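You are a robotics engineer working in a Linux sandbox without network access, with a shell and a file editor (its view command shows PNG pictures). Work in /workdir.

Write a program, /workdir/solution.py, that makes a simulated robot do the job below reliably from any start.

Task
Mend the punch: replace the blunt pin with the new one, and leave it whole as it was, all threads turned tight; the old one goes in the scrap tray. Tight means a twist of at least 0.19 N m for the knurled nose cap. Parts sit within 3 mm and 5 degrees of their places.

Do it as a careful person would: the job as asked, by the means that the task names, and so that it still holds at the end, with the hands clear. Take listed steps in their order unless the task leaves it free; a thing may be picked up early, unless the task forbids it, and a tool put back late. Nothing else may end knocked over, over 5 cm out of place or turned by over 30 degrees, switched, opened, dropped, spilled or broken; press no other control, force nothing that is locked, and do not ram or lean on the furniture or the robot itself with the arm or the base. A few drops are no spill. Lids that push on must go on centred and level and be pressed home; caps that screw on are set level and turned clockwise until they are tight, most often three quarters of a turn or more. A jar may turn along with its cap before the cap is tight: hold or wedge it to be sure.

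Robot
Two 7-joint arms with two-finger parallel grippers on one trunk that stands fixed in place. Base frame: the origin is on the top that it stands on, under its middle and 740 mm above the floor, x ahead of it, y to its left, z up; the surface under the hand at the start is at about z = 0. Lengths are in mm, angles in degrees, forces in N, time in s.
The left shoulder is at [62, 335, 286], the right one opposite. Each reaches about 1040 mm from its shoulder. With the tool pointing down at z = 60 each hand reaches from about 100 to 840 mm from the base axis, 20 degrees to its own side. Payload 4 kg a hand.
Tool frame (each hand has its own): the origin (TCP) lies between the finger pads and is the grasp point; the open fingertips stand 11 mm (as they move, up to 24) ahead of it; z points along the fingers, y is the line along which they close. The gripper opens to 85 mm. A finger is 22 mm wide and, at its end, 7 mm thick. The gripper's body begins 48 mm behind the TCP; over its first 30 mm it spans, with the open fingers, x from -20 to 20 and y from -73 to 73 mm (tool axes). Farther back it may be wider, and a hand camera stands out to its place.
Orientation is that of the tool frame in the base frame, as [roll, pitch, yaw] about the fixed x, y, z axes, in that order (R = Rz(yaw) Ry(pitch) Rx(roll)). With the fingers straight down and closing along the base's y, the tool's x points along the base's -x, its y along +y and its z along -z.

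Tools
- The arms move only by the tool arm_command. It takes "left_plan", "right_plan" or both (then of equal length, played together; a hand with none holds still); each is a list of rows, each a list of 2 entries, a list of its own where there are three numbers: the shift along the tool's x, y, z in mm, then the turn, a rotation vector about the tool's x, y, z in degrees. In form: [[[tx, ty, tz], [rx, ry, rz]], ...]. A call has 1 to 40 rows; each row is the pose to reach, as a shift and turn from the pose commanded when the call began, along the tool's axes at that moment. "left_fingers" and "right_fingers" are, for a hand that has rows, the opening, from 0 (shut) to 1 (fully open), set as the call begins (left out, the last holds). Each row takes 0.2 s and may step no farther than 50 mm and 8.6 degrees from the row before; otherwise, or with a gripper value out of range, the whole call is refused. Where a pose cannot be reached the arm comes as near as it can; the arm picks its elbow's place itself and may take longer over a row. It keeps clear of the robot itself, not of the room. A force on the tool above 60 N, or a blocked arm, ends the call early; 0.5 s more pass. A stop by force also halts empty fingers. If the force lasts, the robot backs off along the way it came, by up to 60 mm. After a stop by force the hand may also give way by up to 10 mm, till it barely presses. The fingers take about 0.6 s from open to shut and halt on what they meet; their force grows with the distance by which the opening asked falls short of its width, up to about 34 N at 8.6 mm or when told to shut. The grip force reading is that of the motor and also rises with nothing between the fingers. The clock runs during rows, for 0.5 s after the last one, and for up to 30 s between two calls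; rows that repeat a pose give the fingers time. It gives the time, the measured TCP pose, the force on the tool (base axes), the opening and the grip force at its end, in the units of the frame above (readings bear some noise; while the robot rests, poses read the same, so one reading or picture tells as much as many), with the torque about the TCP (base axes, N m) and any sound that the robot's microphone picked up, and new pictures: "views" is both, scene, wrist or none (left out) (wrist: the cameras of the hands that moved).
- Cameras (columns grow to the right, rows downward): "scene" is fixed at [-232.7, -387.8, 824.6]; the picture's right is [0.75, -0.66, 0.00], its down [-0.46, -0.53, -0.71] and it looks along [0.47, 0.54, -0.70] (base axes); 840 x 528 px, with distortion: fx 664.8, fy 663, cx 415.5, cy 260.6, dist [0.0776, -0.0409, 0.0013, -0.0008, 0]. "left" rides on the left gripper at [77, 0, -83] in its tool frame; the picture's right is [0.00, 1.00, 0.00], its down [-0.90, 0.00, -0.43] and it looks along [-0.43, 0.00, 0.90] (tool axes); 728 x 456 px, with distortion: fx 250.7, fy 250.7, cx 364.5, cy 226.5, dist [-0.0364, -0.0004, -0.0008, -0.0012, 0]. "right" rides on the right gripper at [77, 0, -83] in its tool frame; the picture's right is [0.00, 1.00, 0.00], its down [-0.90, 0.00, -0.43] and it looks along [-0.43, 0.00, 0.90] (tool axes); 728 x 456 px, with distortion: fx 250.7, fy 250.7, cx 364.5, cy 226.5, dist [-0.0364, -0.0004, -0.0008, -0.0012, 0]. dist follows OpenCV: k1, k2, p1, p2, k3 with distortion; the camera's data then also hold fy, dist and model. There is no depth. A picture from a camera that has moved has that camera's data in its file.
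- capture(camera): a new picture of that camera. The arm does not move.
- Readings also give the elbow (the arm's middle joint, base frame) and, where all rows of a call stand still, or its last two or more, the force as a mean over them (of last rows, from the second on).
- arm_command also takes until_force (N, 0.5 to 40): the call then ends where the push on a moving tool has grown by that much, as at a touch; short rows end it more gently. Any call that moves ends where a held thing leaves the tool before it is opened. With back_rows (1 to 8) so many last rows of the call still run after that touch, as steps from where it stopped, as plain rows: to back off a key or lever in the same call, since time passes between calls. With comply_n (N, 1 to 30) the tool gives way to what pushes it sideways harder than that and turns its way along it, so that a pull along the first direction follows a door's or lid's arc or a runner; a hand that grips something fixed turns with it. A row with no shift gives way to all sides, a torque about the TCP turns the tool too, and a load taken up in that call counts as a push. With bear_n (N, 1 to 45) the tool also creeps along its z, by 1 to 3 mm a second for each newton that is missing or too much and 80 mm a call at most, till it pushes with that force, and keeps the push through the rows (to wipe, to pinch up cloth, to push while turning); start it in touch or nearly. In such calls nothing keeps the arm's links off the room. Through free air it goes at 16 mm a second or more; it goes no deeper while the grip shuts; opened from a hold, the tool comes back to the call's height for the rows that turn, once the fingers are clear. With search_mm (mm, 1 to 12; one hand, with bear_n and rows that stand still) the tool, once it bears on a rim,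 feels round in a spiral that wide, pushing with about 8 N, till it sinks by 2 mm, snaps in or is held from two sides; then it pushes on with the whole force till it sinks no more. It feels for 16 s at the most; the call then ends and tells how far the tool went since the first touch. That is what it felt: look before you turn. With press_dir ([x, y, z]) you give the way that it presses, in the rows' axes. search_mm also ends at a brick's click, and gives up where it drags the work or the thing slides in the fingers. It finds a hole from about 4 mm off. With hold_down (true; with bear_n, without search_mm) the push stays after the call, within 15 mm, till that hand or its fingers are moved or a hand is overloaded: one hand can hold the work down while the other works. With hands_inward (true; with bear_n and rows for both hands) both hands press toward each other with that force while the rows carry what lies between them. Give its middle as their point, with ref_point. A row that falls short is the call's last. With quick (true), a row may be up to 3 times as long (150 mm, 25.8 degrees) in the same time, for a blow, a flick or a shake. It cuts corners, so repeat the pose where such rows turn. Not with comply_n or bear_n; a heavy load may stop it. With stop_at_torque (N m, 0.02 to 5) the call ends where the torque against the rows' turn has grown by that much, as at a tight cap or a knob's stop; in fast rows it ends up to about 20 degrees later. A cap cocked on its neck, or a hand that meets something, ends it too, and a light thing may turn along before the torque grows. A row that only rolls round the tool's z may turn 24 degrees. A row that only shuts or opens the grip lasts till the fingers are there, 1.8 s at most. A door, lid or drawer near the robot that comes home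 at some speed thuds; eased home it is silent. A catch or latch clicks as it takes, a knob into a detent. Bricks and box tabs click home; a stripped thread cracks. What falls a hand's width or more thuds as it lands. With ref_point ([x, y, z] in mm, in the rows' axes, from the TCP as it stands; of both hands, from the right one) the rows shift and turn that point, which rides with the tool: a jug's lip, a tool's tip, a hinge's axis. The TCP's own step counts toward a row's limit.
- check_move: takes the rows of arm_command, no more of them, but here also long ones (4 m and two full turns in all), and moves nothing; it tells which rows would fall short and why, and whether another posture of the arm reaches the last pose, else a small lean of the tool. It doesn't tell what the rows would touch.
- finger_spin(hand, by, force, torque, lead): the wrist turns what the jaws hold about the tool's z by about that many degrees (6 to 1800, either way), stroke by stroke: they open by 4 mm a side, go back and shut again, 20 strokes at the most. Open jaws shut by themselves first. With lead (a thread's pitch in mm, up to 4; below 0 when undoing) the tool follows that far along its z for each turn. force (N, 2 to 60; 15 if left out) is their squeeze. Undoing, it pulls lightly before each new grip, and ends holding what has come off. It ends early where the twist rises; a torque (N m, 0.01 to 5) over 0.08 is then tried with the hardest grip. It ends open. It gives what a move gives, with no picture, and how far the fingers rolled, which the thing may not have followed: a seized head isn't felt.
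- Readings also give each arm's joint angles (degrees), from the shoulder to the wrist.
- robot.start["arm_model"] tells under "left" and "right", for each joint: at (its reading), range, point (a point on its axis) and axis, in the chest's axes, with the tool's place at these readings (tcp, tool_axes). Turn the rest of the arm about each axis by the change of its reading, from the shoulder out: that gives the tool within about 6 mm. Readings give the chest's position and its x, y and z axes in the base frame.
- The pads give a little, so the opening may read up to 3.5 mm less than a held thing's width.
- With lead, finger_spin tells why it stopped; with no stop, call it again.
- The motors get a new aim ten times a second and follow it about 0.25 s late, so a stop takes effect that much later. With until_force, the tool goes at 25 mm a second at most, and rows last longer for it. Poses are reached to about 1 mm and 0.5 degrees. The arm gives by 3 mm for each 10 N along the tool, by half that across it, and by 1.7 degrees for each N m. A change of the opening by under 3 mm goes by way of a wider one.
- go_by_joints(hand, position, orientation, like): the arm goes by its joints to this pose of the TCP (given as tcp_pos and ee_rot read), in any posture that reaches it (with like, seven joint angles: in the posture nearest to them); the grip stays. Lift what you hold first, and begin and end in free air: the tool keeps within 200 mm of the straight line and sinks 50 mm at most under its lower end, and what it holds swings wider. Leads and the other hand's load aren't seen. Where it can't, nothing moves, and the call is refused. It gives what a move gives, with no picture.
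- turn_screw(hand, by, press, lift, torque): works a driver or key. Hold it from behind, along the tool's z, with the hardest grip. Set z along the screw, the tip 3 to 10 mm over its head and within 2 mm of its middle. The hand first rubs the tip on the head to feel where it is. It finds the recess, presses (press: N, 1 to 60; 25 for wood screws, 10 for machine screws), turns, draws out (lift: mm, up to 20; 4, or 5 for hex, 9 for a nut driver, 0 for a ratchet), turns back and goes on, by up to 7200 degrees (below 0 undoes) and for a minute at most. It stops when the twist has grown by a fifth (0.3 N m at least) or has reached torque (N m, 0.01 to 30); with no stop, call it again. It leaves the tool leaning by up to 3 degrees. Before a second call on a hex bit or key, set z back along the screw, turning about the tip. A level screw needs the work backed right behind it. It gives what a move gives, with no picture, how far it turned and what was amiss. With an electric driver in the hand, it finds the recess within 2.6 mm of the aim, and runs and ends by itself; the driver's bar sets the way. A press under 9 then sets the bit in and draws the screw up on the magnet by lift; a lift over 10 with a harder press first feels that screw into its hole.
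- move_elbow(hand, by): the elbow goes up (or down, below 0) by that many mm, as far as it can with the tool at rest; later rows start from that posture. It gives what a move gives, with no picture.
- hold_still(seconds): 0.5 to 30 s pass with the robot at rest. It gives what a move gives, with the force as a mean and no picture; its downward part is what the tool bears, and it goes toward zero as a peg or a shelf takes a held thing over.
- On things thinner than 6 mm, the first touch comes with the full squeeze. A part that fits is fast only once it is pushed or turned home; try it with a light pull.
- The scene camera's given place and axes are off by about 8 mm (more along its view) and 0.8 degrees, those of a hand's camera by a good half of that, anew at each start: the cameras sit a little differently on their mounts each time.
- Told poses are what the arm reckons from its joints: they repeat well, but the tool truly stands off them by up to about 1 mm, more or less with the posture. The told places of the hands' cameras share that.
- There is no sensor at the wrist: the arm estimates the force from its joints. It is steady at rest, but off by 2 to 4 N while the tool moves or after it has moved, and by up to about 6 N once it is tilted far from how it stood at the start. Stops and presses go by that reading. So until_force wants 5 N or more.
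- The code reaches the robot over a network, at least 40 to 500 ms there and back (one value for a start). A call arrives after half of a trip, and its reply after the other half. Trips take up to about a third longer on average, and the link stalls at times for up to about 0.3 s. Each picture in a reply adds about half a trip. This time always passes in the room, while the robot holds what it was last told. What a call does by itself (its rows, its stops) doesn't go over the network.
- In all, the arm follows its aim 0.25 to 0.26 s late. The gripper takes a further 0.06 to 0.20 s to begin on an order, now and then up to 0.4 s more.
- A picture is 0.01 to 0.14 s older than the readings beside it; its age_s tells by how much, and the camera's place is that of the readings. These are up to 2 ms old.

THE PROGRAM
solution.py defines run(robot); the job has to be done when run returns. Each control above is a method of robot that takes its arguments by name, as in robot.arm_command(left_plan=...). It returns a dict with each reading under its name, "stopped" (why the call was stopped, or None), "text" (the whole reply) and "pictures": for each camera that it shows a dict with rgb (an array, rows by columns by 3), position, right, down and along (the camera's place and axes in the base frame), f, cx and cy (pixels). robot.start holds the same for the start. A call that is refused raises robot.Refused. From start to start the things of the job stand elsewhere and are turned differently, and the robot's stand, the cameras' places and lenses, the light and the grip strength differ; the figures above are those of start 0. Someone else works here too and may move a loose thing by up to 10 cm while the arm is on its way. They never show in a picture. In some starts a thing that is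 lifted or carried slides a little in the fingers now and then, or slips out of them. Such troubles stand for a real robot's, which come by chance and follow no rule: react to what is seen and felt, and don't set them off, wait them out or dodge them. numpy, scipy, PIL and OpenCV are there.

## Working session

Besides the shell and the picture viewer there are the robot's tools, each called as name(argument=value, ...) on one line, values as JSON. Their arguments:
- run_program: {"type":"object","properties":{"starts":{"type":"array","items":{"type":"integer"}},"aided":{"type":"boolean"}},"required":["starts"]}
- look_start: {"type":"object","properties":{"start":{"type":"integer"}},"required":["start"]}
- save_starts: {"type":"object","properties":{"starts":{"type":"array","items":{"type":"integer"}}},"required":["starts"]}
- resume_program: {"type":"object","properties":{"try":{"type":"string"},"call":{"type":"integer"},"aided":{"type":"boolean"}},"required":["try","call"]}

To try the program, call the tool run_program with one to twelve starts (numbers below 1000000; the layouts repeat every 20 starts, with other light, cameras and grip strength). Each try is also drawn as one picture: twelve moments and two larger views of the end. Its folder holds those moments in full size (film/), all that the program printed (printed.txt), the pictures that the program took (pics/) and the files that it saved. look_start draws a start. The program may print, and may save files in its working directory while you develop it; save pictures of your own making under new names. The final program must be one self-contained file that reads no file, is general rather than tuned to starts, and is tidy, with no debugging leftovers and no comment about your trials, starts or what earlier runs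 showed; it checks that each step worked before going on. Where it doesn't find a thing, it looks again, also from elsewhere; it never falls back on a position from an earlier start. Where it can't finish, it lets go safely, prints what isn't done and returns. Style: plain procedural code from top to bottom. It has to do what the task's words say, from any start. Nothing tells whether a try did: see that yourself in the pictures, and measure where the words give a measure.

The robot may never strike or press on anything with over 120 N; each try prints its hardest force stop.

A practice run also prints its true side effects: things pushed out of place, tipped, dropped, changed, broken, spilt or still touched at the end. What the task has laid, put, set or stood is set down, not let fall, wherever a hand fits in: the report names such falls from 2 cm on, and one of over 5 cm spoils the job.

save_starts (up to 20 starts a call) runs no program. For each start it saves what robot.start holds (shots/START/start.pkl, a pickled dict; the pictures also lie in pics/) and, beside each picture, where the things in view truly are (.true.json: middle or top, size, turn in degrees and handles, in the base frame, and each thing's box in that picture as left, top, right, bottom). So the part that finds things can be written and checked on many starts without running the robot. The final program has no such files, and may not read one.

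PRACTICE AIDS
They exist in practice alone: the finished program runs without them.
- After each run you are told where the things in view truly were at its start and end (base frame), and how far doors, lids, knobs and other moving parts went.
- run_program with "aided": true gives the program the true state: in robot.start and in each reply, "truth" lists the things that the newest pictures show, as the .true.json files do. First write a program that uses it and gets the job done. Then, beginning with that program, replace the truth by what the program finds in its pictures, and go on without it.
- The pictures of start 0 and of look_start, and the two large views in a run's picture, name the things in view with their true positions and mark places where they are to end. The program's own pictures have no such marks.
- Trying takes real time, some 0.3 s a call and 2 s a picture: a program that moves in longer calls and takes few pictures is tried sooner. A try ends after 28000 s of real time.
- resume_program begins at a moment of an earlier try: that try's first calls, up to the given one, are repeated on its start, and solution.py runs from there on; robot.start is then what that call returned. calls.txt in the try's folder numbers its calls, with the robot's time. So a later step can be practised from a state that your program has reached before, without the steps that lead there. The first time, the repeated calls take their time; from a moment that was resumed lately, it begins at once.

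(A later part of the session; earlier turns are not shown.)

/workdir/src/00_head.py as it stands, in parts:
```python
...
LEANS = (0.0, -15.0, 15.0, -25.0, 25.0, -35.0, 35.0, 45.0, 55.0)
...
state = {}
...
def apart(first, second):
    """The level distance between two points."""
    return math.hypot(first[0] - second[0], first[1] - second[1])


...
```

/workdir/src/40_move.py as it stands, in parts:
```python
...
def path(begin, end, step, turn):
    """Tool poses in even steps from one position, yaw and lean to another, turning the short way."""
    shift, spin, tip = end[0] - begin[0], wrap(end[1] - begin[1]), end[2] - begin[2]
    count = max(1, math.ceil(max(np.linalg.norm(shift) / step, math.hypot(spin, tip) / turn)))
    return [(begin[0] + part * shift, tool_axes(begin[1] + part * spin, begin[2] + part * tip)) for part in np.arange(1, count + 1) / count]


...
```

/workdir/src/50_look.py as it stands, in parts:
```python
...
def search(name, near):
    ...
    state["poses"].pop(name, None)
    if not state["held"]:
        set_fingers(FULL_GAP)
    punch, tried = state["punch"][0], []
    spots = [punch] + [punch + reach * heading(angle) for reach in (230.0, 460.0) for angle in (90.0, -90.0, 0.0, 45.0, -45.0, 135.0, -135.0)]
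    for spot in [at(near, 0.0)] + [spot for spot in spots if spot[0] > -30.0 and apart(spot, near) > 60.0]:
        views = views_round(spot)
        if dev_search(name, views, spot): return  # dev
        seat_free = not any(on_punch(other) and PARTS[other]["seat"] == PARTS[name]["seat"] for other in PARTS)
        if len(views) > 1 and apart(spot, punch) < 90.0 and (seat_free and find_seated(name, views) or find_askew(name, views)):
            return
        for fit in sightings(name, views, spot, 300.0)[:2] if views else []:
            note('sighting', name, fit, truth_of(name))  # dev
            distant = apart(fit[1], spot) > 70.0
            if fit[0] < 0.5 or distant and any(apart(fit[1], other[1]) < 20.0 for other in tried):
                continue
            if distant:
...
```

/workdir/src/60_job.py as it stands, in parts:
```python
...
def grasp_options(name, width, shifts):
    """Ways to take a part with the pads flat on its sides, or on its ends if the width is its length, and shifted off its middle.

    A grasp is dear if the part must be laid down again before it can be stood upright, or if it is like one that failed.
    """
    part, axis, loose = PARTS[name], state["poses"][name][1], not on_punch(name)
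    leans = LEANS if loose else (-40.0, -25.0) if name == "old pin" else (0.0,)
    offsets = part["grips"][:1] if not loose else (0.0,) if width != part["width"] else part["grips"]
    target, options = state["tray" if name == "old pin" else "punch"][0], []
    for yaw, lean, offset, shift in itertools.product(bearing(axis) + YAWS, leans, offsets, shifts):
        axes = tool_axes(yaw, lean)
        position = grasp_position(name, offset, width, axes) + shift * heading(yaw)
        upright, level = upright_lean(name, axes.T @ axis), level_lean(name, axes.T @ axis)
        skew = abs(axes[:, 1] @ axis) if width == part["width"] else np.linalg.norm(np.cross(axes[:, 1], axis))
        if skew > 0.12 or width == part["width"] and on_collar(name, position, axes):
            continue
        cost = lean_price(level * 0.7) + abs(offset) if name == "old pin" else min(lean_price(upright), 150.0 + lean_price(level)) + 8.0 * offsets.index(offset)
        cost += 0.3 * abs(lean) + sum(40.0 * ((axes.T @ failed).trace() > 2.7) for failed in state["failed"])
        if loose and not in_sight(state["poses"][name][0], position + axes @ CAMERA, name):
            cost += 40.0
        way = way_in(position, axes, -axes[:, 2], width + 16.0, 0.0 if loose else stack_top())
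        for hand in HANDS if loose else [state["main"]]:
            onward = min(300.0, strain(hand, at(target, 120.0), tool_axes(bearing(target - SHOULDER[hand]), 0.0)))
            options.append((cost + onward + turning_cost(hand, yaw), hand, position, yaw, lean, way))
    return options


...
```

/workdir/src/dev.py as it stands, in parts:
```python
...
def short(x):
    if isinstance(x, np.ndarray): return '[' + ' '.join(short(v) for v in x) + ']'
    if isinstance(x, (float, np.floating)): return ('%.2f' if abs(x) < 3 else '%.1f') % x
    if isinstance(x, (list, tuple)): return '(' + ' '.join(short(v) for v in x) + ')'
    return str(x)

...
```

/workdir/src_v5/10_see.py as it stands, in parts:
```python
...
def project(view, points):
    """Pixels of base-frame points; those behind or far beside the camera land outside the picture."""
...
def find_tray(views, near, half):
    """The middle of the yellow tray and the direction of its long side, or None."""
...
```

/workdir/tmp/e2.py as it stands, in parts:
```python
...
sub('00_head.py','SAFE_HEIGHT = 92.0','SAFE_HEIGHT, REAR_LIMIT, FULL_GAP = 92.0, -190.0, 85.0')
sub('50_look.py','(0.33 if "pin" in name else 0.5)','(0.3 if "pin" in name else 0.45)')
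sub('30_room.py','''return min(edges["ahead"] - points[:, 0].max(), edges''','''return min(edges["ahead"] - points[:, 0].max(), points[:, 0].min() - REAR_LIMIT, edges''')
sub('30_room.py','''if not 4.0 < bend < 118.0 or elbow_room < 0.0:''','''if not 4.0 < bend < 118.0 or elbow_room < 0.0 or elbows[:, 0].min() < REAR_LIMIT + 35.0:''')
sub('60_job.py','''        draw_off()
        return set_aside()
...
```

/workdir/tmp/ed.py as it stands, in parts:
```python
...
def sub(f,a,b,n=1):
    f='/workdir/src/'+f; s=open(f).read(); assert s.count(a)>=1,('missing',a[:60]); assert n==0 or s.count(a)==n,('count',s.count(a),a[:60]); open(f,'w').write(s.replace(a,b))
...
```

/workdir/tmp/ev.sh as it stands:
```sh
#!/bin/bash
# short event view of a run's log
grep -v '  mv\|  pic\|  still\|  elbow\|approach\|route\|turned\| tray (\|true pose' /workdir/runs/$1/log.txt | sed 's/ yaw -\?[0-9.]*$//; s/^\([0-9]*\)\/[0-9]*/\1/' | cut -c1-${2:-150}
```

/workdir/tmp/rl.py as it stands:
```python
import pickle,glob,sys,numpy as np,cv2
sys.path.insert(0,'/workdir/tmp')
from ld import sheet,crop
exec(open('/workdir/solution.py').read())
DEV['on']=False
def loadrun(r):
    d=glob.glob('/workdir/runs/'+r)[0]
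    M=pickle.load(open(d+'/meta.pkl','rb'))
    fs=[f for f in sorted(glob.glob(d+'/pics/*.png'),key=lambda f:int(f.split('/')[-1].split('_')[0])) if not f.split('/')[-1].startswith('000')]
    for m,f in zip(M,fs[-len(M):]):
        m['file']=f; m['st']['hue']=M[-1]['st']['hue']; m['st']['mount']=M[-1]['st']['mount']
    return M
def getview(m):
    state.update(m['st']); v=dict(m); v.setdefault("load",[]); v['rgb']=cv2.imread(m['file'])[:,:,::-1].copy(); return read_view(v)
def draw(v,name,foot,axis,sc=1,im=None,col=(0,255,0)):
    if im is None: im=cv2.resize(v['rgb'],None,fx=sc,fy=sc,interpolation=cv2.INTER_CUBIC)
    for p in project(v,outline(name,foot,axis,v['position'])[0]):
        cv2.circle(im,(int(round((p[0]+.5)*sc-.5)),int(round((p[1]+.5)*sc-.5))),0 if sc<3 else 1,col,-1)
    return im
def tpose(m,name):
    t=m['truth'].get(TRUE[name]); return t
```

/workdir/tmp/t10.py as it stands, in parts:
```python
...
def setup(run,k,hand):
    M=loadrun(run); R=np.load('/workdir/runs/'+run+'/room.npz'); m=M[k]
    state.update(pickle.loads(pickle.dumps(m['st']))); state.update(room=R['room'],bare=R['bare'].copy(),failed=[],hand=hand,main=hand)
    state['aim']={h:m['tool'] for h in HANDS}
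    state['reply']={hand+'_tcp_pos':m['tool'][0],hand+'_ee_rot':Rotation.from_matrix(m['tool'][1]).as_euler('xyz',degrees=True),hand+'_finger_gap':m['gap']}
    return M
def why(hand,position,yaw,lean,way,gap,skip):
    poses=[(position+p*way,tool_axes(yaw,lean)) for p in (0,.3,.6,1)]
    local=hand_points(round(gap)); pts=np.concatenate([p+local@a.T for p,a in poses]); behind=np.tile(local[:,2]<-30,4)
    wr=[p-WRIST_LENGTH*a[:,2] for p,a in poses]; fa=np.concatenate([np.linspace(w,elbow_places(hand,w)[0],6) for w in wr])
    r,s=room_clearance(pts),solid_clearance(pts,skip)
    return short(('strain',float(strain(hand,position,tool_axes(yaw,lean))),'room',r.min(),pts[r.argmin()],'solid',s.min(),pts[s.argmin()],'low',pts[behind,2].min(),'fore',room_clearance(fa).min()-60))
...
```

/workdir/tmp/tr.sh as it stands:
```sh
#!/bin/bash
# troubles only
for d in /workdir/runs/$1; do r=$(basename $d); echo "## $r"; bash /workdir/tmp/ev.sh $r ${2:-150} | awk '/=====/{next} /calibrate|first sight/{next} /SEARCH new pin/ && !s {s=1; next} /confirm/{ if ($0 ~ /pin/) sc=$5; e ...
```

View /workdir/runs/035_start319/film.png

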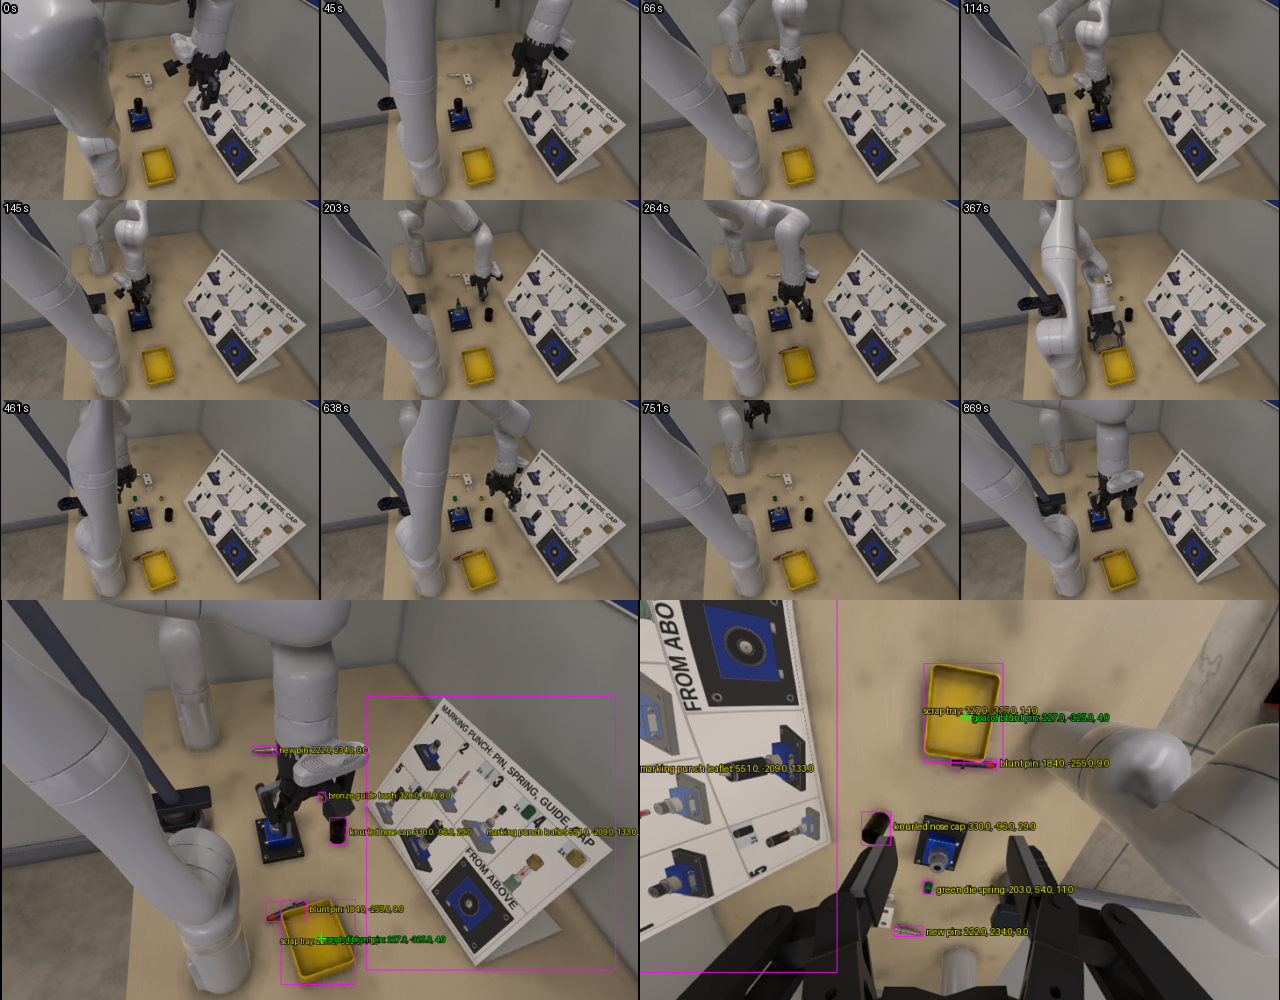

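```bash
cd /workdir && awk -F/ '$1>=354 && $1<=382' runs/035_start319/log.txt | cut -c1-260; ls runs/035_start319/film
```

```text
354/8   mv r [207.5 -72.9 178.0] [-38 0] e [-0.08 0.04 0.10] F [0.20 1.70 -1.10] Tz 0.08 g 85.1 j [52 9 -9 124 2 47 -100]  
354/8   pic 11
354/8 calibrate right 6 ([2.60 -3.4 7.1 -0.48 0.88 0.02] [203.7 -68.0 0.00] 90.1) TRUE [330.0, -96.0, 29.0] tilt 0 yaw 45.0
354/8 approach right 420.2 [210.9 -227.0 18.9] -89.2 45.0
357/8   mv r [209.6 -138.4 107.6] [-89 25] e [0.10 0.37 -0.16] F [-2.20 -2.40 -1.20] Tz 0.20 g 85.1 j [71 28 8 122 10 54 -160]  
358/8   mv r [209.6 -138.4 107.6] [-89 45] e [0.40 0.37 0.24] F [-1.00 -2.40 -2.90] Tz 0.25 g 85.1 j [78 42 11 109 10 72 -162]  
359/8   mv r [209.8 -138.2 107.7] [-89 45] e [0.10 0.18 0.02] F [-0.60 -3.0 -3.6] Tz 0.23 g 85.1 j [78 42 11 109 10 72 -162] {'right_fingers': 1.0} 
359/8   pic 12
359/9 confirm old pin 0.82 [210.4 -236.0 8.7] [-1.00 -0.01 -0.10] shift [-0.60 1.20 0.00] TRUE [210.0, -237.0, 9.0] tilt 95 yaw 35.0
359/9   still old pin 0.80 TRUE [210.0, -237.0, 9.0] tilt 95 yaw 35.0
360/9   mv r [209.0 -137.6 107.1] [-89 45] e [-0.41 -0.18 -0.40] F [-1.50 -2.40 -2.40] Tz 0.33 g 85.1 j [78 42 11 109 10 72 -162]  
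367/9   mv r [210.3 -225.8 18.9] [-89 45] e [0.85 -0.45 -0.17] F [-2.20 -2.60 -3.0] Tz 0.34 g 85.1 j [81 53 22 125 4 45 -154] {'until_force': 7.0} 
369/9   mv r [210.3 -225.8 18.9] [-89 46] e [0.75 1.25 5.6] F [1.50 0.90 16.2] Tz 0.05 g 23.6 j [82 52 22 124 4 47 -154] {'right_fingers': 0.0} 
371/9   mv r [210.3 -225.8 18.9] [-89 45] e [0.95 1.25 5.6] F [0.00 -4.9 -2.10] Tz 0.04 g 85.1 j [82 52 23 124 4 47 -154] {'right_fingers': 1.0} 
373/9   mv r [209.0 -137.2 107.6] [-89 45] e [0.40 -0.73 0.74] F [-0.90 -2.60 -3.8] Tz 0.16 g 85.1 j [86 43 24 109 4 71 -154]  
374/9   mv r [209.0 -137.2 107.6] [-89 45] e [0.60 -0.93 0.24] F [-1.10 -3.1 -2.60] Tz 0.21 g 85.1 j [86 43 24 109 4 71 -154] {'right_fingers': 1.0} 
374/9 route ([196.6 -221.6 178.0] 133.7 0.00) short: row 11, 12, 13, 14, 15 (row 11: the arm would meet the robot's body; short by 1.0
374/9 route ([196.6 -221.6 215.0] 133.7 0.00) short: row 10, 11, 12, 13, 14 (row 10: the arm would meet the robot's body; short by 1.0
374/9 route ([202.4 -217.7 178.0] 113.7 0.00) short: row 11, 12, 13, 14, 15 (row 11: the arm would meet the robot's body; short by 1.0
374/9 route ([202.4 -217.7 215.0] 113.7 0.00) short: row 10, 11, 12, 13, 14 (row 10: the arm would meet the robot's body; short by 1.0
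374/9 route ([192.5 -227.2 215.0] 153.7 0.00) short: row 11, 12, 13, 14, 15, 16, 17 (row 11: the arm would meet the robot's body; shor
374/9 route ([192.5 -227.2 178.0] 153.7 0.00) short: row 12, 13, 14, 15, 16, 17, 18 (row 12: the arm would meet the robot's body; shor
374/9 route ([196.6 -221.6 270.0] 133.7 0.00) short: row 10, 11, 12, 13, 14 (row 10: the arm would meet the robot's body; short by 1.0
374/9 route ([202.4 -217.7 270.0] 113.7 0.00) short: row 10, 11, 12, 13, 14 (row 10: the arm would meet the robot's body; short by 2.0
374/9 route ([192.5 -227.2 270.0] 153.7 0.00) short: row 11, 12, 13, 14, 15, 16, 17 (row 11: the arm would meet the robot's body; shor
374/9 route ([196.6 -221.6 340.0] 133.7 0.00) short: row 10, 11 (row 10: the arm would meet the robot's body; short by 2.0 mm and 20.0
377/9   mv r [209.0 -137.2 220.0] [-89 45] e [0.30 0.07 0.00] F [-2.00 -1.50 -2.20] Tz 0.27 g 85.1 j [89 30 26 104 8 88 -153]  
380/9   mv r [209.0 -137.2 350.0] [-89 0] e [0.40 0.47 -1.30] F [-1.50 1.00 -0.80] Tz 0.14 g 85.1 j [86 -12 27 108 5 82 -150]  
00_0s.png
01_45s.png
02_66s.png
03_114s.png
04_145s.png
05_203s.png
06_264s.png
07_367s.png
08_461s.png
09_638s.png
10_751s.png
11_869s.png
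```

```bash
cd /workdir && cat > tmp/t35.py <<'EOF'
exec(open('/workdir/tmp/t10.py').read().split("if __name__")[0])
M=setup('035_start319',12,'right'); state['main']='left'
print(short(state['tray']),short(state['poses']['old pin']))
for o in sorted(grasp_options('old pin',79.,(-6.,6.,-8.,8.)),key=lambda o:o[0]):
    if o[4]==0: print(short(o[:5]),why(*o[1:],87.,'old pin'))
v=getview(M[12]); p=project(v,np.array([[210,-237,9.]]))[0]
ims=[]
for k in (3,4,5,12):
    v=getview(M[k]); p=project(v,np.array([[210,-237,9.]]))[0]
    ims.append(cv2.resize(cv2.getRectSubPix(v['rgb'],(130,130),(float(p[0]),float(p[1]))),None,fx=3,fy=3,interpolation=cv2.INTER_CUBIC))
cv2.imwrite('/workdir/tmp/o.png',np.hstack(ims)[:,:,::-1])
EOF
python tmp/t35.py
```

```text
([228.0 -311.0 0.00] 90.0) ([211.0 -237.2 8.7] [-1.00 -0.01 -0.10])
(59.5 left [211.1 -243.2 15.1] -269.2 0.00) (strain 23.2 room 170.2 [286.3 -223.2 63.1] solid -0.78 [253.6 -246.3 14.1] low 46.1 fore 199.0)
(59.5 left [210.9 -231.2 15.1] -269.2 0.00) (strain 23.0 room 168.0 [286.1 -211.2 63.1] solid 3.9 [253.6 -241.6 14.1] low 46.1 fore 197.5)
(59.5 left [211.1 -245.2 15.1] -269.2 0.00) (strain 23.3 room 170.2 [286.3 -225.2 63.1] solid -2.33 [261.7 -248.2 14.1] low 46.1 fore 199.0)
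(59.5 left [210.9 -229.2 15.1] -269.2 0.00) (strain 23.0 room 167.1 [286.1 -209.2 63.1] solid 5.9 [253.5 -239.6 14.1] low 46.1 fore 196.8)
(99.5 left [210.9 -231.2 15.1] -89.2 0.00) (strain 0.00 room 168.0 [286.1 -211.2 63.1] solid 3.9 [253.6 -241.6 14.1] low 46.1 fore 197.5)
(99.5 left [211.1 -243.2 15.1] -89.2 0.00) (strain 0.00 room 170.2 [286.3 -223.2 63.1] solid -0.78 [253.6 -246.3 14.1] low 46.1 fore 199.0)
(99.5 left [210.9 -229.2 15.1] -89.2 0.00) (strain 0.00 room 167.1 [286.1 -209.2 63.1] solid 5.9 [253.5 -239.6 14.1] low 46.1 fore 196.8)
(99.5 left [211.1 -245.2 15.1] -89.2 0.00) (strain 0.10 room 170.2 [286.3 -225.2 63.1] solid -2.33 [261.7 -248.2 14.1] low 46.1 fore 199.0)
(350.2 right [211.1 -243.2 15.1] -269.2 0.00) (strain inf room 170.2 [286.3 -223.2 63.1] solid -0.78 [253.6 -246.3 14.1] low 46.1 fore 169.5)
(350.2 right [210.9 -231.2 15.1] -269.2 0.00) (strain inf room 168.0 [286.1 -211.2 63.1] solid 3.9 [253.6 -241.6 14.1] low 46.1 fore 176.0)
(350.2 right [211.1 -245.2 15.1] -269.2 0.00) (strain inf room 170.2 [286.3 -225.2 63.1] solid -2.33 [261.7 -248.2 14.1] low 46.1 fore 166.2)
(350.2 right [210.9 -229.2 15.1] -269.2 0.00) (strain inf room 167.1 [286.1 -209.2 63.1] solid 5.9 [253.5 -239.6 14.1] low 46.1 fore 176.0)
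(384.8 right [210.9 -231.2 15.1] -89.2 0.00) (strain inf room 168.0 [286.1 -211.2 63.1] solid 3.9 [253.6 -241.6 14.1] low 46.1 fore 176.0)
(384.8 right [211.1 -243.2 15.1] -89.2 0.00) (strain inf room 170.2 [286.3 -223.2 63.1] solid -0.78 [253.6 -246.3 14.1] low 46.1 fore 169.5)
(384.8 right [210.9 -229.2 15.1] -89.2 0.00) (strain inf room 167.1 [286.1 -209.2 63.1] solid 5.9 [253.5 -239.6 14.1] low 46.1 fore 176.0)
(384.8 right [211.1 -245.2 15.1] -89.2 0.00) (strain inf room 170.2 [286.3 -225.2 63.1] solid -2.33 [261.7 -248.2 14.1] low 46.1 fore 166.2)
```

View /workdir/tmp/o.png

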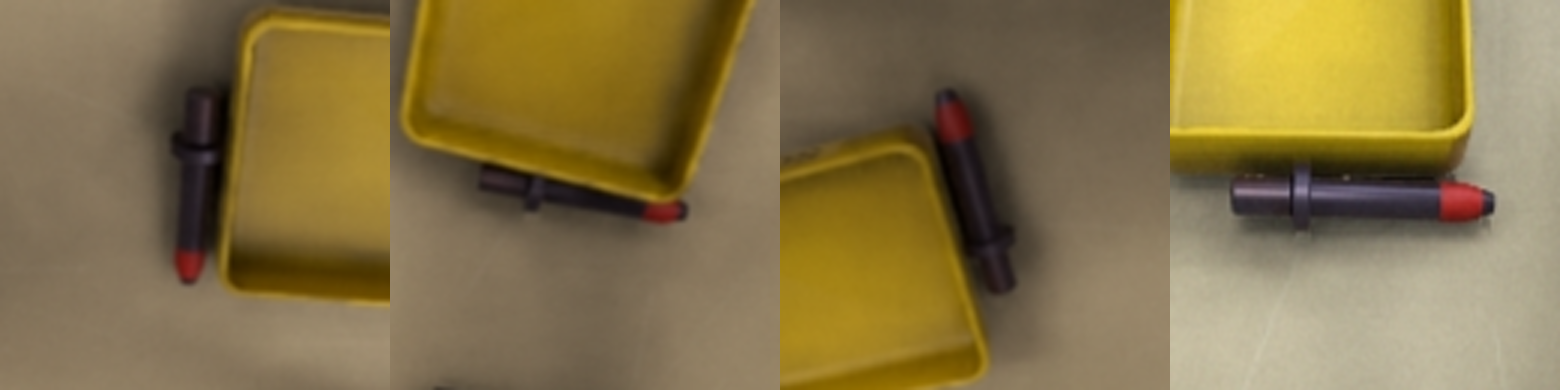

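```bash
cd /workdir && cat > tmp/e3.py <<'EOF'
import sys; sys.path.insert(0,'/workdir/tmp')
from ed import *
sub('60_job.py','''    leans = LEANS if loose else (-40.0, -25.0) if name == "old pin" else (0.0,)
    offsets = part["grips"][:1] if not loose else (0.0,) if width != part["width"] else part["grips"]
''','''    if not loose:
        leans, offsets = (-40.0, -25.0) if name == "old pin" else (0.0,), part["grips"][:1]
    elif width == part["width"]:
        leans, offsets = LEANS, part["grips"]
    else:
        leans, offsets = (0.0,) if "pin" in name else LEANS, (0.0,)
''')
sub('50_look.py','''        seat_free = not any(''','''        if len(views) > 1 and apart(spot, state["tray"][0]) < 130.0:
            state["tray"] = find_tray(views, state["tray"][0], 120.0) or state["tray"]
        seat_free = not any(''')
EOF
python tmp/e3.py; python build.py
```

```text
1652 lines
```

resume_program(try="034_start319", call=146, aided=true)

```text
start 319: the program ran to its end; ended at 628 s after 214 calls; force stops 0; side effects: none; picture: runs/036_start319/film.png
truly, at the start (base frame, mm): new pin middle [222.0, 234.0, 9.0], turned -129.0 degrees; knurled nose cap middle [203.0, -70.0, 94.0], turned -90.0 degrees; blunt pin middle [203.0, -70.0, 97.0], turned -90.0 degrees; scrap tray top [228.0, -310.0, 4.0], turned -90.0 degrees; marking punch leaflet middle [551.0, -209.0, 133.0], turned -81.0 degrees; scrap tray middle [228.0, -310.0, 14.0], turned -90.0 degrees
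truly, at the end (base frame, mm): new pin middle [203.0, -70.0, 97.0], turned 34.0 degrees; knurled nose cap middle [203.0, -70.0, 94.0], turned 45.0 degrees; blunt pin middle [219.0, -312.0, 13.0], turned 10.0 degrees; scrap tray top [228.0, -312.0, 4.0], turned -90.0 degrees; scrap tray middle [228.0, -312.0, 14.0], turned -90.0 degrees; marking punch leaflet middle [551.0, -209.0, 133.0], turned -81.0 degrees
The punch is mended and the old pin is in the scrap tray.
```

```bash
cd /workdir && awk -F/ '$1>=318 && $1<=362' runs/036_start319/log.txt | cut -c1-200; echo '{"ends":true,"drop":0.3,"drops each":1,"skip tighten":true}' > tmp/dev.json
```

```text
318/5   mv l [191.7 -231.3 178.0] [165 0] e [0.30 -0.13 0.40] F [0.00 1.30 -0.70] Tz 0.01 g 85.1 j [54 53 -53 66 40 79 93]  
320/5   elbow 48.9 (197.0 67.2 583.8) (63.7 45.3 -26.8 67.2 19.6 72.1 105.8)
320/5   pic 5
320/6   closer old pin (0.93 [210.8 -237.2 8.7] [-1.00 -0.02 -0.10]) TRUE [210.0, -237.0, 9.0] tilt 95 yaw 35.0
320/8 route ([210.7 -231.2 103.0] -269.0 0.00) hort: row 11, 12, 13, 14 (row 11: joint 6, 7 at its end (1 is at the shoulder); short by
320/8 approach left 107.3 [210.7 -231.2 15.1] -89.0 0.00
325/8   mv l [191.8 -231.3 293.0] [164 0] e [-0.85 -0.17 0.50] F [0.50 -0.20 -1.40] Tz 0.05 g 85.1 j [65 41 -28 53 18 89 108]  
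327/8   mv l [201.3 -231.3 293.0] [-142 0] e [0.42 0.18 -0.20] F [0.00 1.10 -0.40] Tz 0.08 g 85.1 j [68 40 -17 52 11 89 60]  
329/8   mv l [210.7 -231.2 293.0] [-89 0] e [-0.02 -0.48 -0.20] F [-0.80 1.50 0.20] Tz 0.05 g 85.1 j [73 40 -5 52 3 89 12]  
331/8   mv l [210.7 -231.2 103.0] [-89 0] e [0.08 0.62 -0.10] F [1.20 0.10 -0.40] Tz 0.06 g 85.1 j [73 48 -4 72 3 60 12]  
332/8   mv l [210.8 -230.9 103.0] [-89 0] e [0.04 0.21 0.35] F [1.10 0.70 0.00] Tz 0.06 g 85.1 j [73 48 -4 72 3 60 12] {'left_fingers': 1.0} 
332/8   pic 6
332/9 confirm old pin 0.78 [210.2 -237.5 8.7] [-1.00 -0.02 -0.10] shift [-0.60 -0.30 0.00] TRUE [210.0, -237.0, 9.0] tilt 95 yaw 35.0
333/9   mv l [210.1 -231.5 103.0] [-89 0] e [0.38 -0.08 0.25] F [1.20 1.40 -0.30] Tz 0.02 g 85.1 j [73 48 -4 72 3 60 12]  
338/9   mv l [210.1 -231.5 15.1] [-89 0] e [0.28 0.42 0.24] F [0.40 -0.60 1.30] Tz 0.12 g 85.1 j [73 55 -4 76 4 50 12] {'until_force': 7.0} 
340/9   mv l [210.1 -231.5 15.1] [-89 0] e [0.28 0.32 0.74] F [0.60 0.40 2.90] Tz 0.11 g 79.2 j [73 55 -4 76 4 50 12] {'left_fingers': 0.0} 
341/9   mv l [210.1 -231.5 23.1] [-89 0] e [0.08 0.32 0.44] F [-0.30 1.60 -1.70] Tz -0.07 g 79.2 j [73 54 -4 76 4 51 12]  
343/9   mv l [210.1 -231.5 105.6] [-89 0] e [-0.22 0.32 -0.86] F [-0.10 0.20 0.20] Tz 0.09 g 79.2 j [72 48 -5 72 4 60 12]  
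343/10 approach left 72.2 [221.0 -311.0 18.5] 0.00 5.0
348/10   mv l [221.0 -311.0 106.5] [0 5] e [-0.20 -0.40 -1.37] F [-1.00 1.80 -0.80] Tz 0.02 g 79.2 j [85 58 18 51 -11 71 -72]  
348/10   pic 7 old pin believed [227.8 -311.4 99.1] TRUE [227.0, -312.0, 99.0] tilt 95 yaw 70.0
348/10 tray (0.99 [228.0 -311.0 0.00] 90.0)
352/10   mv l [221.0 -311.0 30.5] [0 5] e [-0.20 0.30 -0.07] F [0.10 -0.20 0.20] Tz 0.12 g 79.2 j [86 63 19 55 -14 63 -71] {'until_force': 7.0} 
355/10   mv l [221.0 -311.0 10.5] [0 5] e [-0.00 -0.20 8.8] F [0.60 -0.30 2.60] Tz 0.10 g 79.2 j [86 64 19 55 -14 62 -71] {'until_force': 6} (stopped in row 9 (left hand): the force on the tool change
357/10   mv l [221.0 -311.2 19.3] [0 5] e [0.00 0.10 0.00] F [0.80 0.00 1.90] Tz 0.07 g 85.1 j [86 64 19 55 -14 62 -71] {'left_fingers': 1.0} 
359/10   mv l [213.3 -311.2 104.0] [0 5] e [0.10 0.77 -0.15] F [0.30 0.60 -1.00] Tz -0.01 g 85.1 j [86 58 20 52 -12 71 -72]  
359/10   pic 8
359/10 in tray 0.86 ([220.2 -311.8 12.7] [0.11 -0.99 -0.10]) TRUE [219.0, -312.0, 13.0] tilt 95 yaw 10.0
359/10 ===== fit the new pin
359/10 approach left 189.6 [220.7 234.4 27.5] -14.8 -15.0
```

run_program(starts=[400,401,402,403,404,405,406,407,408,409,410,411], aided=true)

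```text
start 400: the program ran to its end; ended at 696 s after 379 calls; force stops 0; side effects: none; picture: runs/037_start400/film.png
truly, at the start (base frame, mm): new pin middle [112.0, 82.0, 40.0], turned -89.0 degrees; knurled nose cap middle [203.0, 80.0, 94.0], turned -90.0 degrees; blunt pin middle [203.0, 80.0, 97.0], turned -90.0 degrees; scrap tray top [228.0, -160.0, 4.0], turned -90.0 degrees; marking punch leaflet middle [528.0, 160.0, 133.0], turned -96.0 degrees; scrap tray middle [228.0, -160.0, 14.0], turned -90.0 degrees
truly, at the end (base frame, mm): new pin middle [203.0, 80.0, 97.0], turned -83.0 degrees; knurled nose cap middle [203.0, 80.0, 100.0], turned -59.0 degrees; blunt pin middle [228.0, -154.0, 13.0], turned 8.0 degrees; scrap tray top [228.0, -160.0, 4.0], turned -90.0 degrees; marking punch leaflet middle [528.0, 160.0, 133.0], turned -96.0 degrees; scrap tray middle [228.0, -160.0, 14.0], turned -90.0 degrees
The punch is mended and the old pin is in the scrap tray.

start 401: the program ran to its end; ended at 899 s after 505 calls; force stops 0; side effects: none; picture: runs/037_start401/film.png
truly, at the start (base frame, mm): new pin middle [188.0, -89.0, 40.0], turned -91.0 degrees; knurled nose cap middle [153.0, -20.0, 94.0], turned -90.0 degrees; blunt pin middle [153.0, -20.0, 97.0], turned -90.0 degrees; scrap tray top [178.0, -260.0, 4.0], turned -90.0 degrees; marking punch leaflet middle [494.0, -79.0, 133.0], turned -92.0 degrees; scrap tray middle [178.0, -260.0, 14.0], turned -90.0 degrees
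truly, at the end (base frame, mm): new pin middle [153.0, -20.0, 97.0], turned -101.0 degrees; knurled nose cap middle [153.0, -20.0, 100.0], turned 75.0 degrees; blunt pin middle [179.0, -257.0, 13.0], turned 5.0 degrees; scrap tray top [178.0, -260.0, 4.0], turned -90.0 degrees; scrap tray middle [178.0, -260.0, 14.0], turned -90.0 degrees; marking punch leaflet middle [494.0, -79.0, 133.0], turned -92.0 degrees
The punch is mended and the old pin is in the scrap tray.

start 402: the program ran to its end; ended at 740 s after 371 calls; force stops 0; side effects: none; picture: runs/037_start402/film.png
truly, at the start (base frame, mm): new pin middle [256.0, 208.0, 40.0], turned 126.0 degrees; knurled nose cap middle [203.0, -20.0, 94.0], turned -90.0 degrees; blunt pin middle [203.0, -20.0, 97.0], turned -90.0 degrees; scrap tray top [228.0, -260.0, 4.0], turned -90.0 degrees; marking punch leaflet middle [617.0, 113.0, 133.0], turned -85.0 degrees; scrap tray middle [228.0, -260.0, 14.0], turned -90.0 degrees
truly, at the end (base frame, mm): new pin middle [203.0, -20.0, 97.0], turned -95.0 degrees; knurled nose cap middle [203.0, -20.0, 100.0], turned 46.0 degrees; blunt pin middle [226.0, -254.0, 13.0], turned 9.0 degrees; scrap tray top [228.0, -260.0, 4.0], turned -90.0 degrees; scrap tray middle [228.0, -260.0, 14.0], turned -90.0 degrees
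The punch is mended and the old pin is in the scrap tray.

start 403: the program ran to its end; ended at 393 s after 199 calls; force stops 0; side effects: mp pin worn was dropped, not set down; picture: runs/037_start403/film.png
truly, at the start (base frame, mm): new pin middle [265.0, -2.0, 40.0], turned 70.0 degrees; knurled nose cap middle [253.0, -70.0, 94.0], turned -90.0 degrees; blunt pin middle [253.0, -70.0, 97.0], turned -90.0 degrees; scrap tray top [278.0, -310.0, 4.0], turned -90.0 degrees; marking punch leaflet middle [558.0, -35.0, 133.0], turned -97.0 degrees; scrap tray middle [278.0, -310.0, 14.0], turned -90.0 degrees
truly, at the end (base frame, mm): new pin middle [265.0, -2.0, 40.0], turned 70.0 degrees; green die spring middle [379.0, -170.0, 11.0], turned -120.0 degrees; bronze guide bush middle [407.0, -20.0, 8.0], turned -84.0 degrees; knurled nose cap middle [378.0, -70.0, 29.0], turned 88.0 degrees; blunt pin middle [177.0, -64.0, 9.0], turned 137.0 degrees; scrap tray top [278.0, -310.0, 4.0], turned -90.0 degrees; scrap tray middle [278.0, -310.0, 14.0], turned -90.0 degrees; marking punch leaflet middle [559.0, -35.0, 133.0], turned -97.0 degrees
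Stopped: the old pin can't be reached. Not done: scrap the old pin; fit the new pin; fit the spring; fit the bush; fit the cap.

start 404: the program ran to its end; ended at 414 s after 222 calls; force stops 0; side effects: mp pin worn was dropped, not set down; picture: runs/037_start404/film.png
truly, at the start (base frame, mm): new pin middle [150.0, 95.0, 40.0], turned 11.0 degrees; knurled nose cap middle [203.0, 130.0, 94.0], turned -90.0 degrees; blunt pin middle [203.0, 130.0, 97.0], turned -90.0 degrees; scrap tray top [228.0, -110.0, 4.0], turned -90.0 degrees; marking punch leaflet middle [581.0, 144.0, 133.0], turned -94.0 degrees; scrap tray middle [228.0, -110.0, 14.0], turned -90.0 degrees
truly, at the end (base frame, mm): new pin middle [150.0, 95.0, 40.0], turned 11.0 degrees; green die spring middle [352.0, -73.0, 11.0], turned 49.0 degrees; knurled nose cap middle [326.0, 79.0, 29.0], turned -66.0 degrees; blunt pin middle [129.0, -60.0, 9.0], turned 97.0 degrees; scrap tray top [228.0, -110.0, 4.0], turned -90.0 degrees; scrap tray middle [228.0, -110.0, 14.0], turned -90.0 degrees
Stopped: the old pin can't be reached. Not done: scrap the old pin; fit the new pin; fit the spring; fit the bush; fit the cap.

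start 405: the program ran to its end; ended at 682 s after 423 calls; force stops 0; side effects: none; picture: runs/037_start405/film.png
truly, at the start (base frame, mm): new pin middle [94.0, 125.0, 40.0], turned 45.0 degrees; knurled nose cap middle [203.0, 130.0, 94.0], turned -90.0 degrees; blunt pin middle [203.0, 130.0, 97.0], turned -90.0 degrees; scrap tray top [228.0, -110.0, 4.0], turned -90.0 degrees; marking punch leaflet middle [570.0, 29.0, 133.0], turned -85.0 degrees; scrap tray middle [228.0, -110.0, 14.0], turned -90.0 degrees
truly, at the end (base frame, mm): new pin middle [203.0, 130.0, 97.0], turned 45.0 degrees; knurled nose cap middle [203.0, 130.0, 100.0], turned -88.0 degrees; blunt pin middle [230.0, -107.0, 13.0], turned 169.0 degrees; scrap tray top [228.0, -110.0, 4.0], turned -90.0 degrees; scrap tray middle [228.0, -110.0, 14.0], turned -90.0 degrees; marking punch leaflet middle [570.0, 29.0, 133.0], turned -85.0 degrees
The punch is mended and the old pin is in the scrap tray.

start 406: the program ran to its end; ended at 659 s after 366 calls; force stops 0; side effects: none; picture: runs/037_start406/film.png
truly, at the start (base frame, mm): new pin middle [155.0, 12.0, 40.0], turned -156.0 degrees; knurled nose cap middle [203.0, 80.0, 94.0], turned -90.0 degrees; blunt pin middle [203.0, 80.0, 97.0], turned -90.0 degrees; scrap tray top [228.0, -160.0, 4.0], turned -90.0 degrees; marking punch leaflet middle [557.0, -52.0, 133.0], turned -70.0 degrees; scrap tray middle [228.0, -160.0, 14.0], turned -90.0 degrees
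truly, at the end (base frame, mm): new pin middle [203.0, 80.0, 97.0], turned -157.0 degrees; knurled nose cap middle [203.0, 80.0, 100.0], turned -25.0 degrees; blunt pin middle [239.0, -158.0, 13.0], turned -1.0 degrees; scrap tray top [228.0, -160.0, 4.0], turned -90.0 degrees; scrap tray middle [228.0, -160.0, 14.0], turned -90.0 degrees; marking punch leaflet middle [557.0, -52.0, 133.0], turned -70.0 degrees
The punch is mended and the old pin is in the scrap tray.

start 407: the program ran to its end; ended at 508 s after 254 calls; force stops 0; side effects: none; picture: runs/037_start407/film.png
truly, at the start (base frame, mm): new pin middle [286.0, 201.0, 40.0], turned -88.0 degrees; knurled nose cap middle [203.0, 130.0, 94.0], turned -90.0 degrees; blunt pin middle [203.0, 130.0, 97.0], turned -90.0 degrees; scrap tray top [228.0, -110.0, 4.0], turned -90.0 degrees; marking punch leaflet middle [555.0, 198.0, 133.0], turned -107.0 degrees; scrap tray middle [228.0, -110.0, 14.0], turned -90.0 degrees
truly, at the end (base frame, mm): new pin middle [203.0, 130.0, 97.0], turned -88.0 degrees; knurled nose cap middle [203.0, 130.0, 100.0], turned 90.0 degrees; blunt pin middle [227.0, -111.0, 13.0], turned -142.0 degrees; scrap tray top [228.0, -110.0, 4.0], turned -90.0 degrees; scrap tray middle [228.0, -110.0, 14.0], turned -90.0 degrees; marking punch leaflet middle [555.0, 198.0, 133.0], turned -107.0 degrees
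The punch is mended and the old pin is in the scrap tray.

start 408: the program ran to its end; ended at 1007 s after 516 calls; force stops 0; side effects: none; picture: runs/037_start408/film.png
truly, at the start (base frame, mm): new pin middle [220.0, 51.0, 40.0], turned 156.0 degrees; knurled nose cap middle [153.0, -70.0, 94.0], turned -90.0 degrees; blunt pin middle [153.0, -70.0, 97.0], turned -90.0 degrees; scrap tray top [178.0, -310.0, 4.0], turned -90.0 degrees; marking punch leaflet middle [488.0, 10.0, 133.0], turned -104.0 degrees
truly, at the end (base frame, mm): new pin middle [153.0, -70.0, 97.0], turned -120.0 degrees; knurled nose cap middle [153.0, -70.0, 100.0], turned -132.0 degrees; blunt pin middle [177.0, -305.0, 13.0], turned -8.0 degrees; scrap tray top [178.0, -310.0, 4.0], turned -90.0 degrees; scrap tray middle [178.0, -310.0, 14.0], turned -90.0 degrees; marking punch leaflet middle [490.0, 10.0, 133.0], turned -104.0 degrees
The punch is mended and the old pin is in the scrap tray.

start 409: the program ran to its end; ended at 360 s after 196 calls; force stops 0; side effects: mp pin worn was dropped, not set down; picture: runs/037_start409/film.png
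truly, at the start (base frame, mm): new pin middle [145.0, 19.0, 40.0], turned 177.0 degrees; knurled nose cap middle [253.0, -20.0, 94.0], turned -90.0 degrees; blunt pin middle [253.0, -20.0, 97.0], turned -90.0 degrees; scrap tray top [278.0, -260.0, 4.0], turned -90.0 degrees; marking punch leaflet middle [528.0, -105.0, 133.0], turned -106.0 degrees; scrap tray middle [278.0, -260.0, 14.0], turned -90.0 degrees
truly, at the end (base frame, mm): new pin middle [186.0, -182.0, 9.0], turned 87.0 degrees; green die spring middle [403.0, 104.0, 11.0], turned -90.0 degrees; bronze guide bush middle [253.0, 129.0, 8.0], turned -90.0 degrees; knurled nose cap middle [377.0, 5.0, 29.0], turned 60.0 degrees; blunt pin middle [274.0, -233.0, 13.0], turned -3.0 degrees; scrap tray top [278.0, -246.0, 4.0], turned -91.0 degrees; scrap tray middle [278.0, -246.0, 14.0], turned -91.0 degrees; marking punch leaflet middle [528.0, -105.0, 133.0], turned -106.0 degrees
Stopped: the new pin can't be reached. Not done: fit the new pin; fit the spring; fit the bush; fit the cap.

start 410: the program ran to its end; ended at 723 s after 440 calls; force stops 0; side effects: none; picture: runs/037_start410/film.png
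truly, at the start (base frame, mm): new pin middle [227.0, -87.0, 40.0], turned -170.0 degrees; knurled nose cap middle [153.0, -70.0, 94.0], turned -90.0 degrees; blunt pin middle [153.0, -70.0, 97.0], turned -90.0 degrees; scrap tray top [178.0, -310.0, 4.0], turned -90.0 degrees; marking punch leaflet middle [514.0, 45.0, 133.0], turned -93.0 degrees
truly, at the end (base frame, mm): new pin middle [153.0, -70.0, 97.0], turned -137.0 degrees; knurled nose cap middle [153.0, -70.0, 100.0], turned 0.0 degrees; blunt pin middle [184.0, -310.0, 13.0], turned 154.0 degrees; scrap tray top [178.0, -310.0, 4.0], turned -90.0 degrees; scrap tray middle [178.0, -310.0, 14.0], turned -90.0 degrees; marking punch leaflet middle [514.0, 45.0, 133.0], turned -93.0 degrees
The punch is mended and the old pin is in the scrap tray.

start 411: the program ran to its end; ended at 482 s after 250 calls; force stops 0; side effects: none; picture: runs/037_start411/film.png
truly, at the start (base frame, mm): new pin middle [482.0, -3.0, 40.0], turned -97.0 degrees; knurled nose cap middle [470.0, -97.0, 94.0], turned 0.0 degrees; blunt pin middle [470.0, -97.0, 97.0], turned 0.0 degrees; scrap tray top [710.0, -72.0, 4.0], turned 0.0 degrees; marking punch leaflet middle [452.0, 187.0, 133.0], turned -8.0 degrees
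truly, at the end (base frame, mm): new pin middle [470.0, -97.0, 97.0], turned -95.0 degrees; knurled nose cap middle [470.0, -97.0, 100.0], turned -179.0 degrees; blunt pin middle [718.0, -71.0, 13.0], turned 93.0 degrees; scrap tray top [710.0, -72.0, 4.0], turned 0.0 degrees; marking punch leaflet middle [452.0, 187.0, 133.0], turned -8.0 degrees; scrap tray middle [710.0, -72.0, 14.0], turned 0.0 degrees
The punch is mended and the old pin is in the scrap tray.
```

```bash
cd /workdir && for s in 403 404 409; do bash tmp/tr.sh 037_start$s 170 | grep -v posture; done
```

```text
## 037_start403
54 edges 800.0 600.0 750.0
186 INJECTED drop cap [254.3 -69.6 156.4]
186 DROPPED cap [254.3 -69.6 156.4]
199 SEARCH cap [254.3 -69.6 0.00] (16 17 18) ((253.0 -70.0 100.0) 0 57.0)
256 INJECTED drop bush [378.8 30.0 160.2]
256 DROPPED bush [378.8 30.0 160.2]
283 SEARCH bush [378.8 30.0 0.00] (21 22 23) ((407.0 -20.0 8.0) 0 -84.0)
283 sighting bush (1.31 [407.3 -20.0 8.0] [0.00 0.00 1.00]) TRUE [407.0, -20.0, 8.0] tilt 0
338 INJECTED drop old pin [253.4 -70.5 147.8]
338 DROPPED old pin [253.4 -70.5 147.8]
367 SEARCH old pin [253.4 -70.5 0.00] (26 27 28) ((177.0 -64.0 9.0) 95 137.0)
367 on punch old pin -0.04 5.0 TRUE [177.0, -64.0, 9.0] tilt 95
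367 askew old pin 0.08 [255.0 -77.1 98.2] [0.21 -0.46 0.86] TRUE [177.0, -64.0, 9.0] tilt 95
367 sighting old pin (1.04 [178.6 -64.1 8.7] [-0.69 -0.72 -0.10]) TRUE [177.0, -64.0, 9.0] tilt 95
387   closer old pin (1.01 [177.8 -64.3 8.7] [-0.69 -0.72 -0.10]) TRUE [177.0, -64.0, 9.0] tilt 95
387 STUCK the old pin can't be reached
## 037_start404
51 edges 740.0 810.0 550.0
115 SEARCH new pin [304.5 370.7 0.00] (16 17 18) ((150.0 95.0 40.0) 0 11.0)
115 sighting new pin (0.63 [245.9 113.3 20.7] [-0.18 0.98 -0.10]) TRUE [150.0, 95.0, 40.0] tilt 0
132   closer new pin (0.28 [253.4 89.6 8.7] [0.08 0.99 -0.10]) TRUE [150.0, 95.0, 40.0] tilt 0
132 sighting new pin (0.38 [245.5 193.3 40.0] [0.00 0.00 1.00]) TRUE [150.0, 95.0, 40.0] tilt 0
151 SEARCH new pin [202.4 129.7 0.00] (22 23 24) ((150.0 95.0 40.0) 0 11.0)
151 askew new pin 0.11 [203.3 132.0 200.2] [0.15 0.23 0.96] TRUE [150.0, 95.0, 40.0] tilt 0
151 sighting new pin (1.01 [149.0 94.9 40.0] [0.00 0.00 1.00]) TRUE [150.0, 95.0, 40.0] tilt 0
286 DROPPED bush [402.5 179.7 44.9]
302 SEARCH bush [402.5 179.7 0.00] (28 29 30) ((403.0 180.0 8.0) 0 -45.0)
302 sighting bush (1.28 [402.9 179.2 8.0] [0.00 0.00 1.00]) TRUE [403.0, 180.0, 8.0] tilt 0
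325 INJECTED drop spring [377.5 -19.8 102.5]
325 DROPPED spring [377.5 -19.8 102.5]
350 SEARCH spring [377.5 -19.8 0.00] (31 32 33) ((352.0 -73.0 11.0) 180 49.0)
350 sighting spring (1.29 [352.2 -73.3 11.0] [0.00 0.00 1.00]) TRUE [352.0, -73.0, 11.0] tilt 180
377 INJECTED drop old pin [233.3 -70.3 144.5]
377 DROPPED old pin [233.3 -70.3 144.5]
390 SEARCH old pin [233.3 -70.3 0.00] (34 35 36) ((129.0 -60.0 9.0) 95 97.0)
390 sighting old pin (1.27 [129.6 -61.0 8.7] [-0.99 0.08 -0.10]) TRUE [129.0, -60.0, 9.0] tilt 95
408   closer old pin (1.29 [128.9 -60.6 8.7] [-0.99 0.08 -0.10]) TRUE [129.0, -60.0, 9.0] tilt 95
408 STUCK the old pin can't be reached
## 037_start409
46 edges 800.0 660.0 680.0
276 INJECTED drop old pin [276.5 -260.3 115.3]
276 DROPPED old pin [276.5 -260.3 115.3]
296 SEARCH old pin [276.5 -260.3 0.00] (22 23 24) ((274.0 -233.0 13.0) 95 -3.0)
296 sighting old pin (0.87 [273.8 -233.7 12.7] [-0.06 0.99 -0.10]) TRUE [274.0, -233.0, 13.0] tilt 95
321 INJECTED drop new pin [252.0 -20.0 132.7]
321 DROPPED new pin [252.0 -20.0 132.7]
337 SEARCH new pin [252.0 -20.0 0.00] (27 28 29) ((186.0 -182.0 9.0) 95 87.0)
337 on punch new pin 0.06 5.0 TRUE [186.0, -182.0, 9.0] tilt 95
337 askew new pin 0.11 [251.5 -19.7 76.3] [-0.09 0.32 0.94] TRUE [186.0, -182.0, 9.0] tilt 95
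337 sighting new pin (0.78 [184.5 -182.7 8.7] [0.99 -0.07 -0.10]) TRUE [186.0, -182.0, 9.0] tilt 95
356   closer new pin (0.74 [183.9 -182.5 8.7] [0.99 -0.10 -0.10]) TRUE [186.0, -182.0, 9.0] tilt 95
356 STUCK the new pin can't be reached
```

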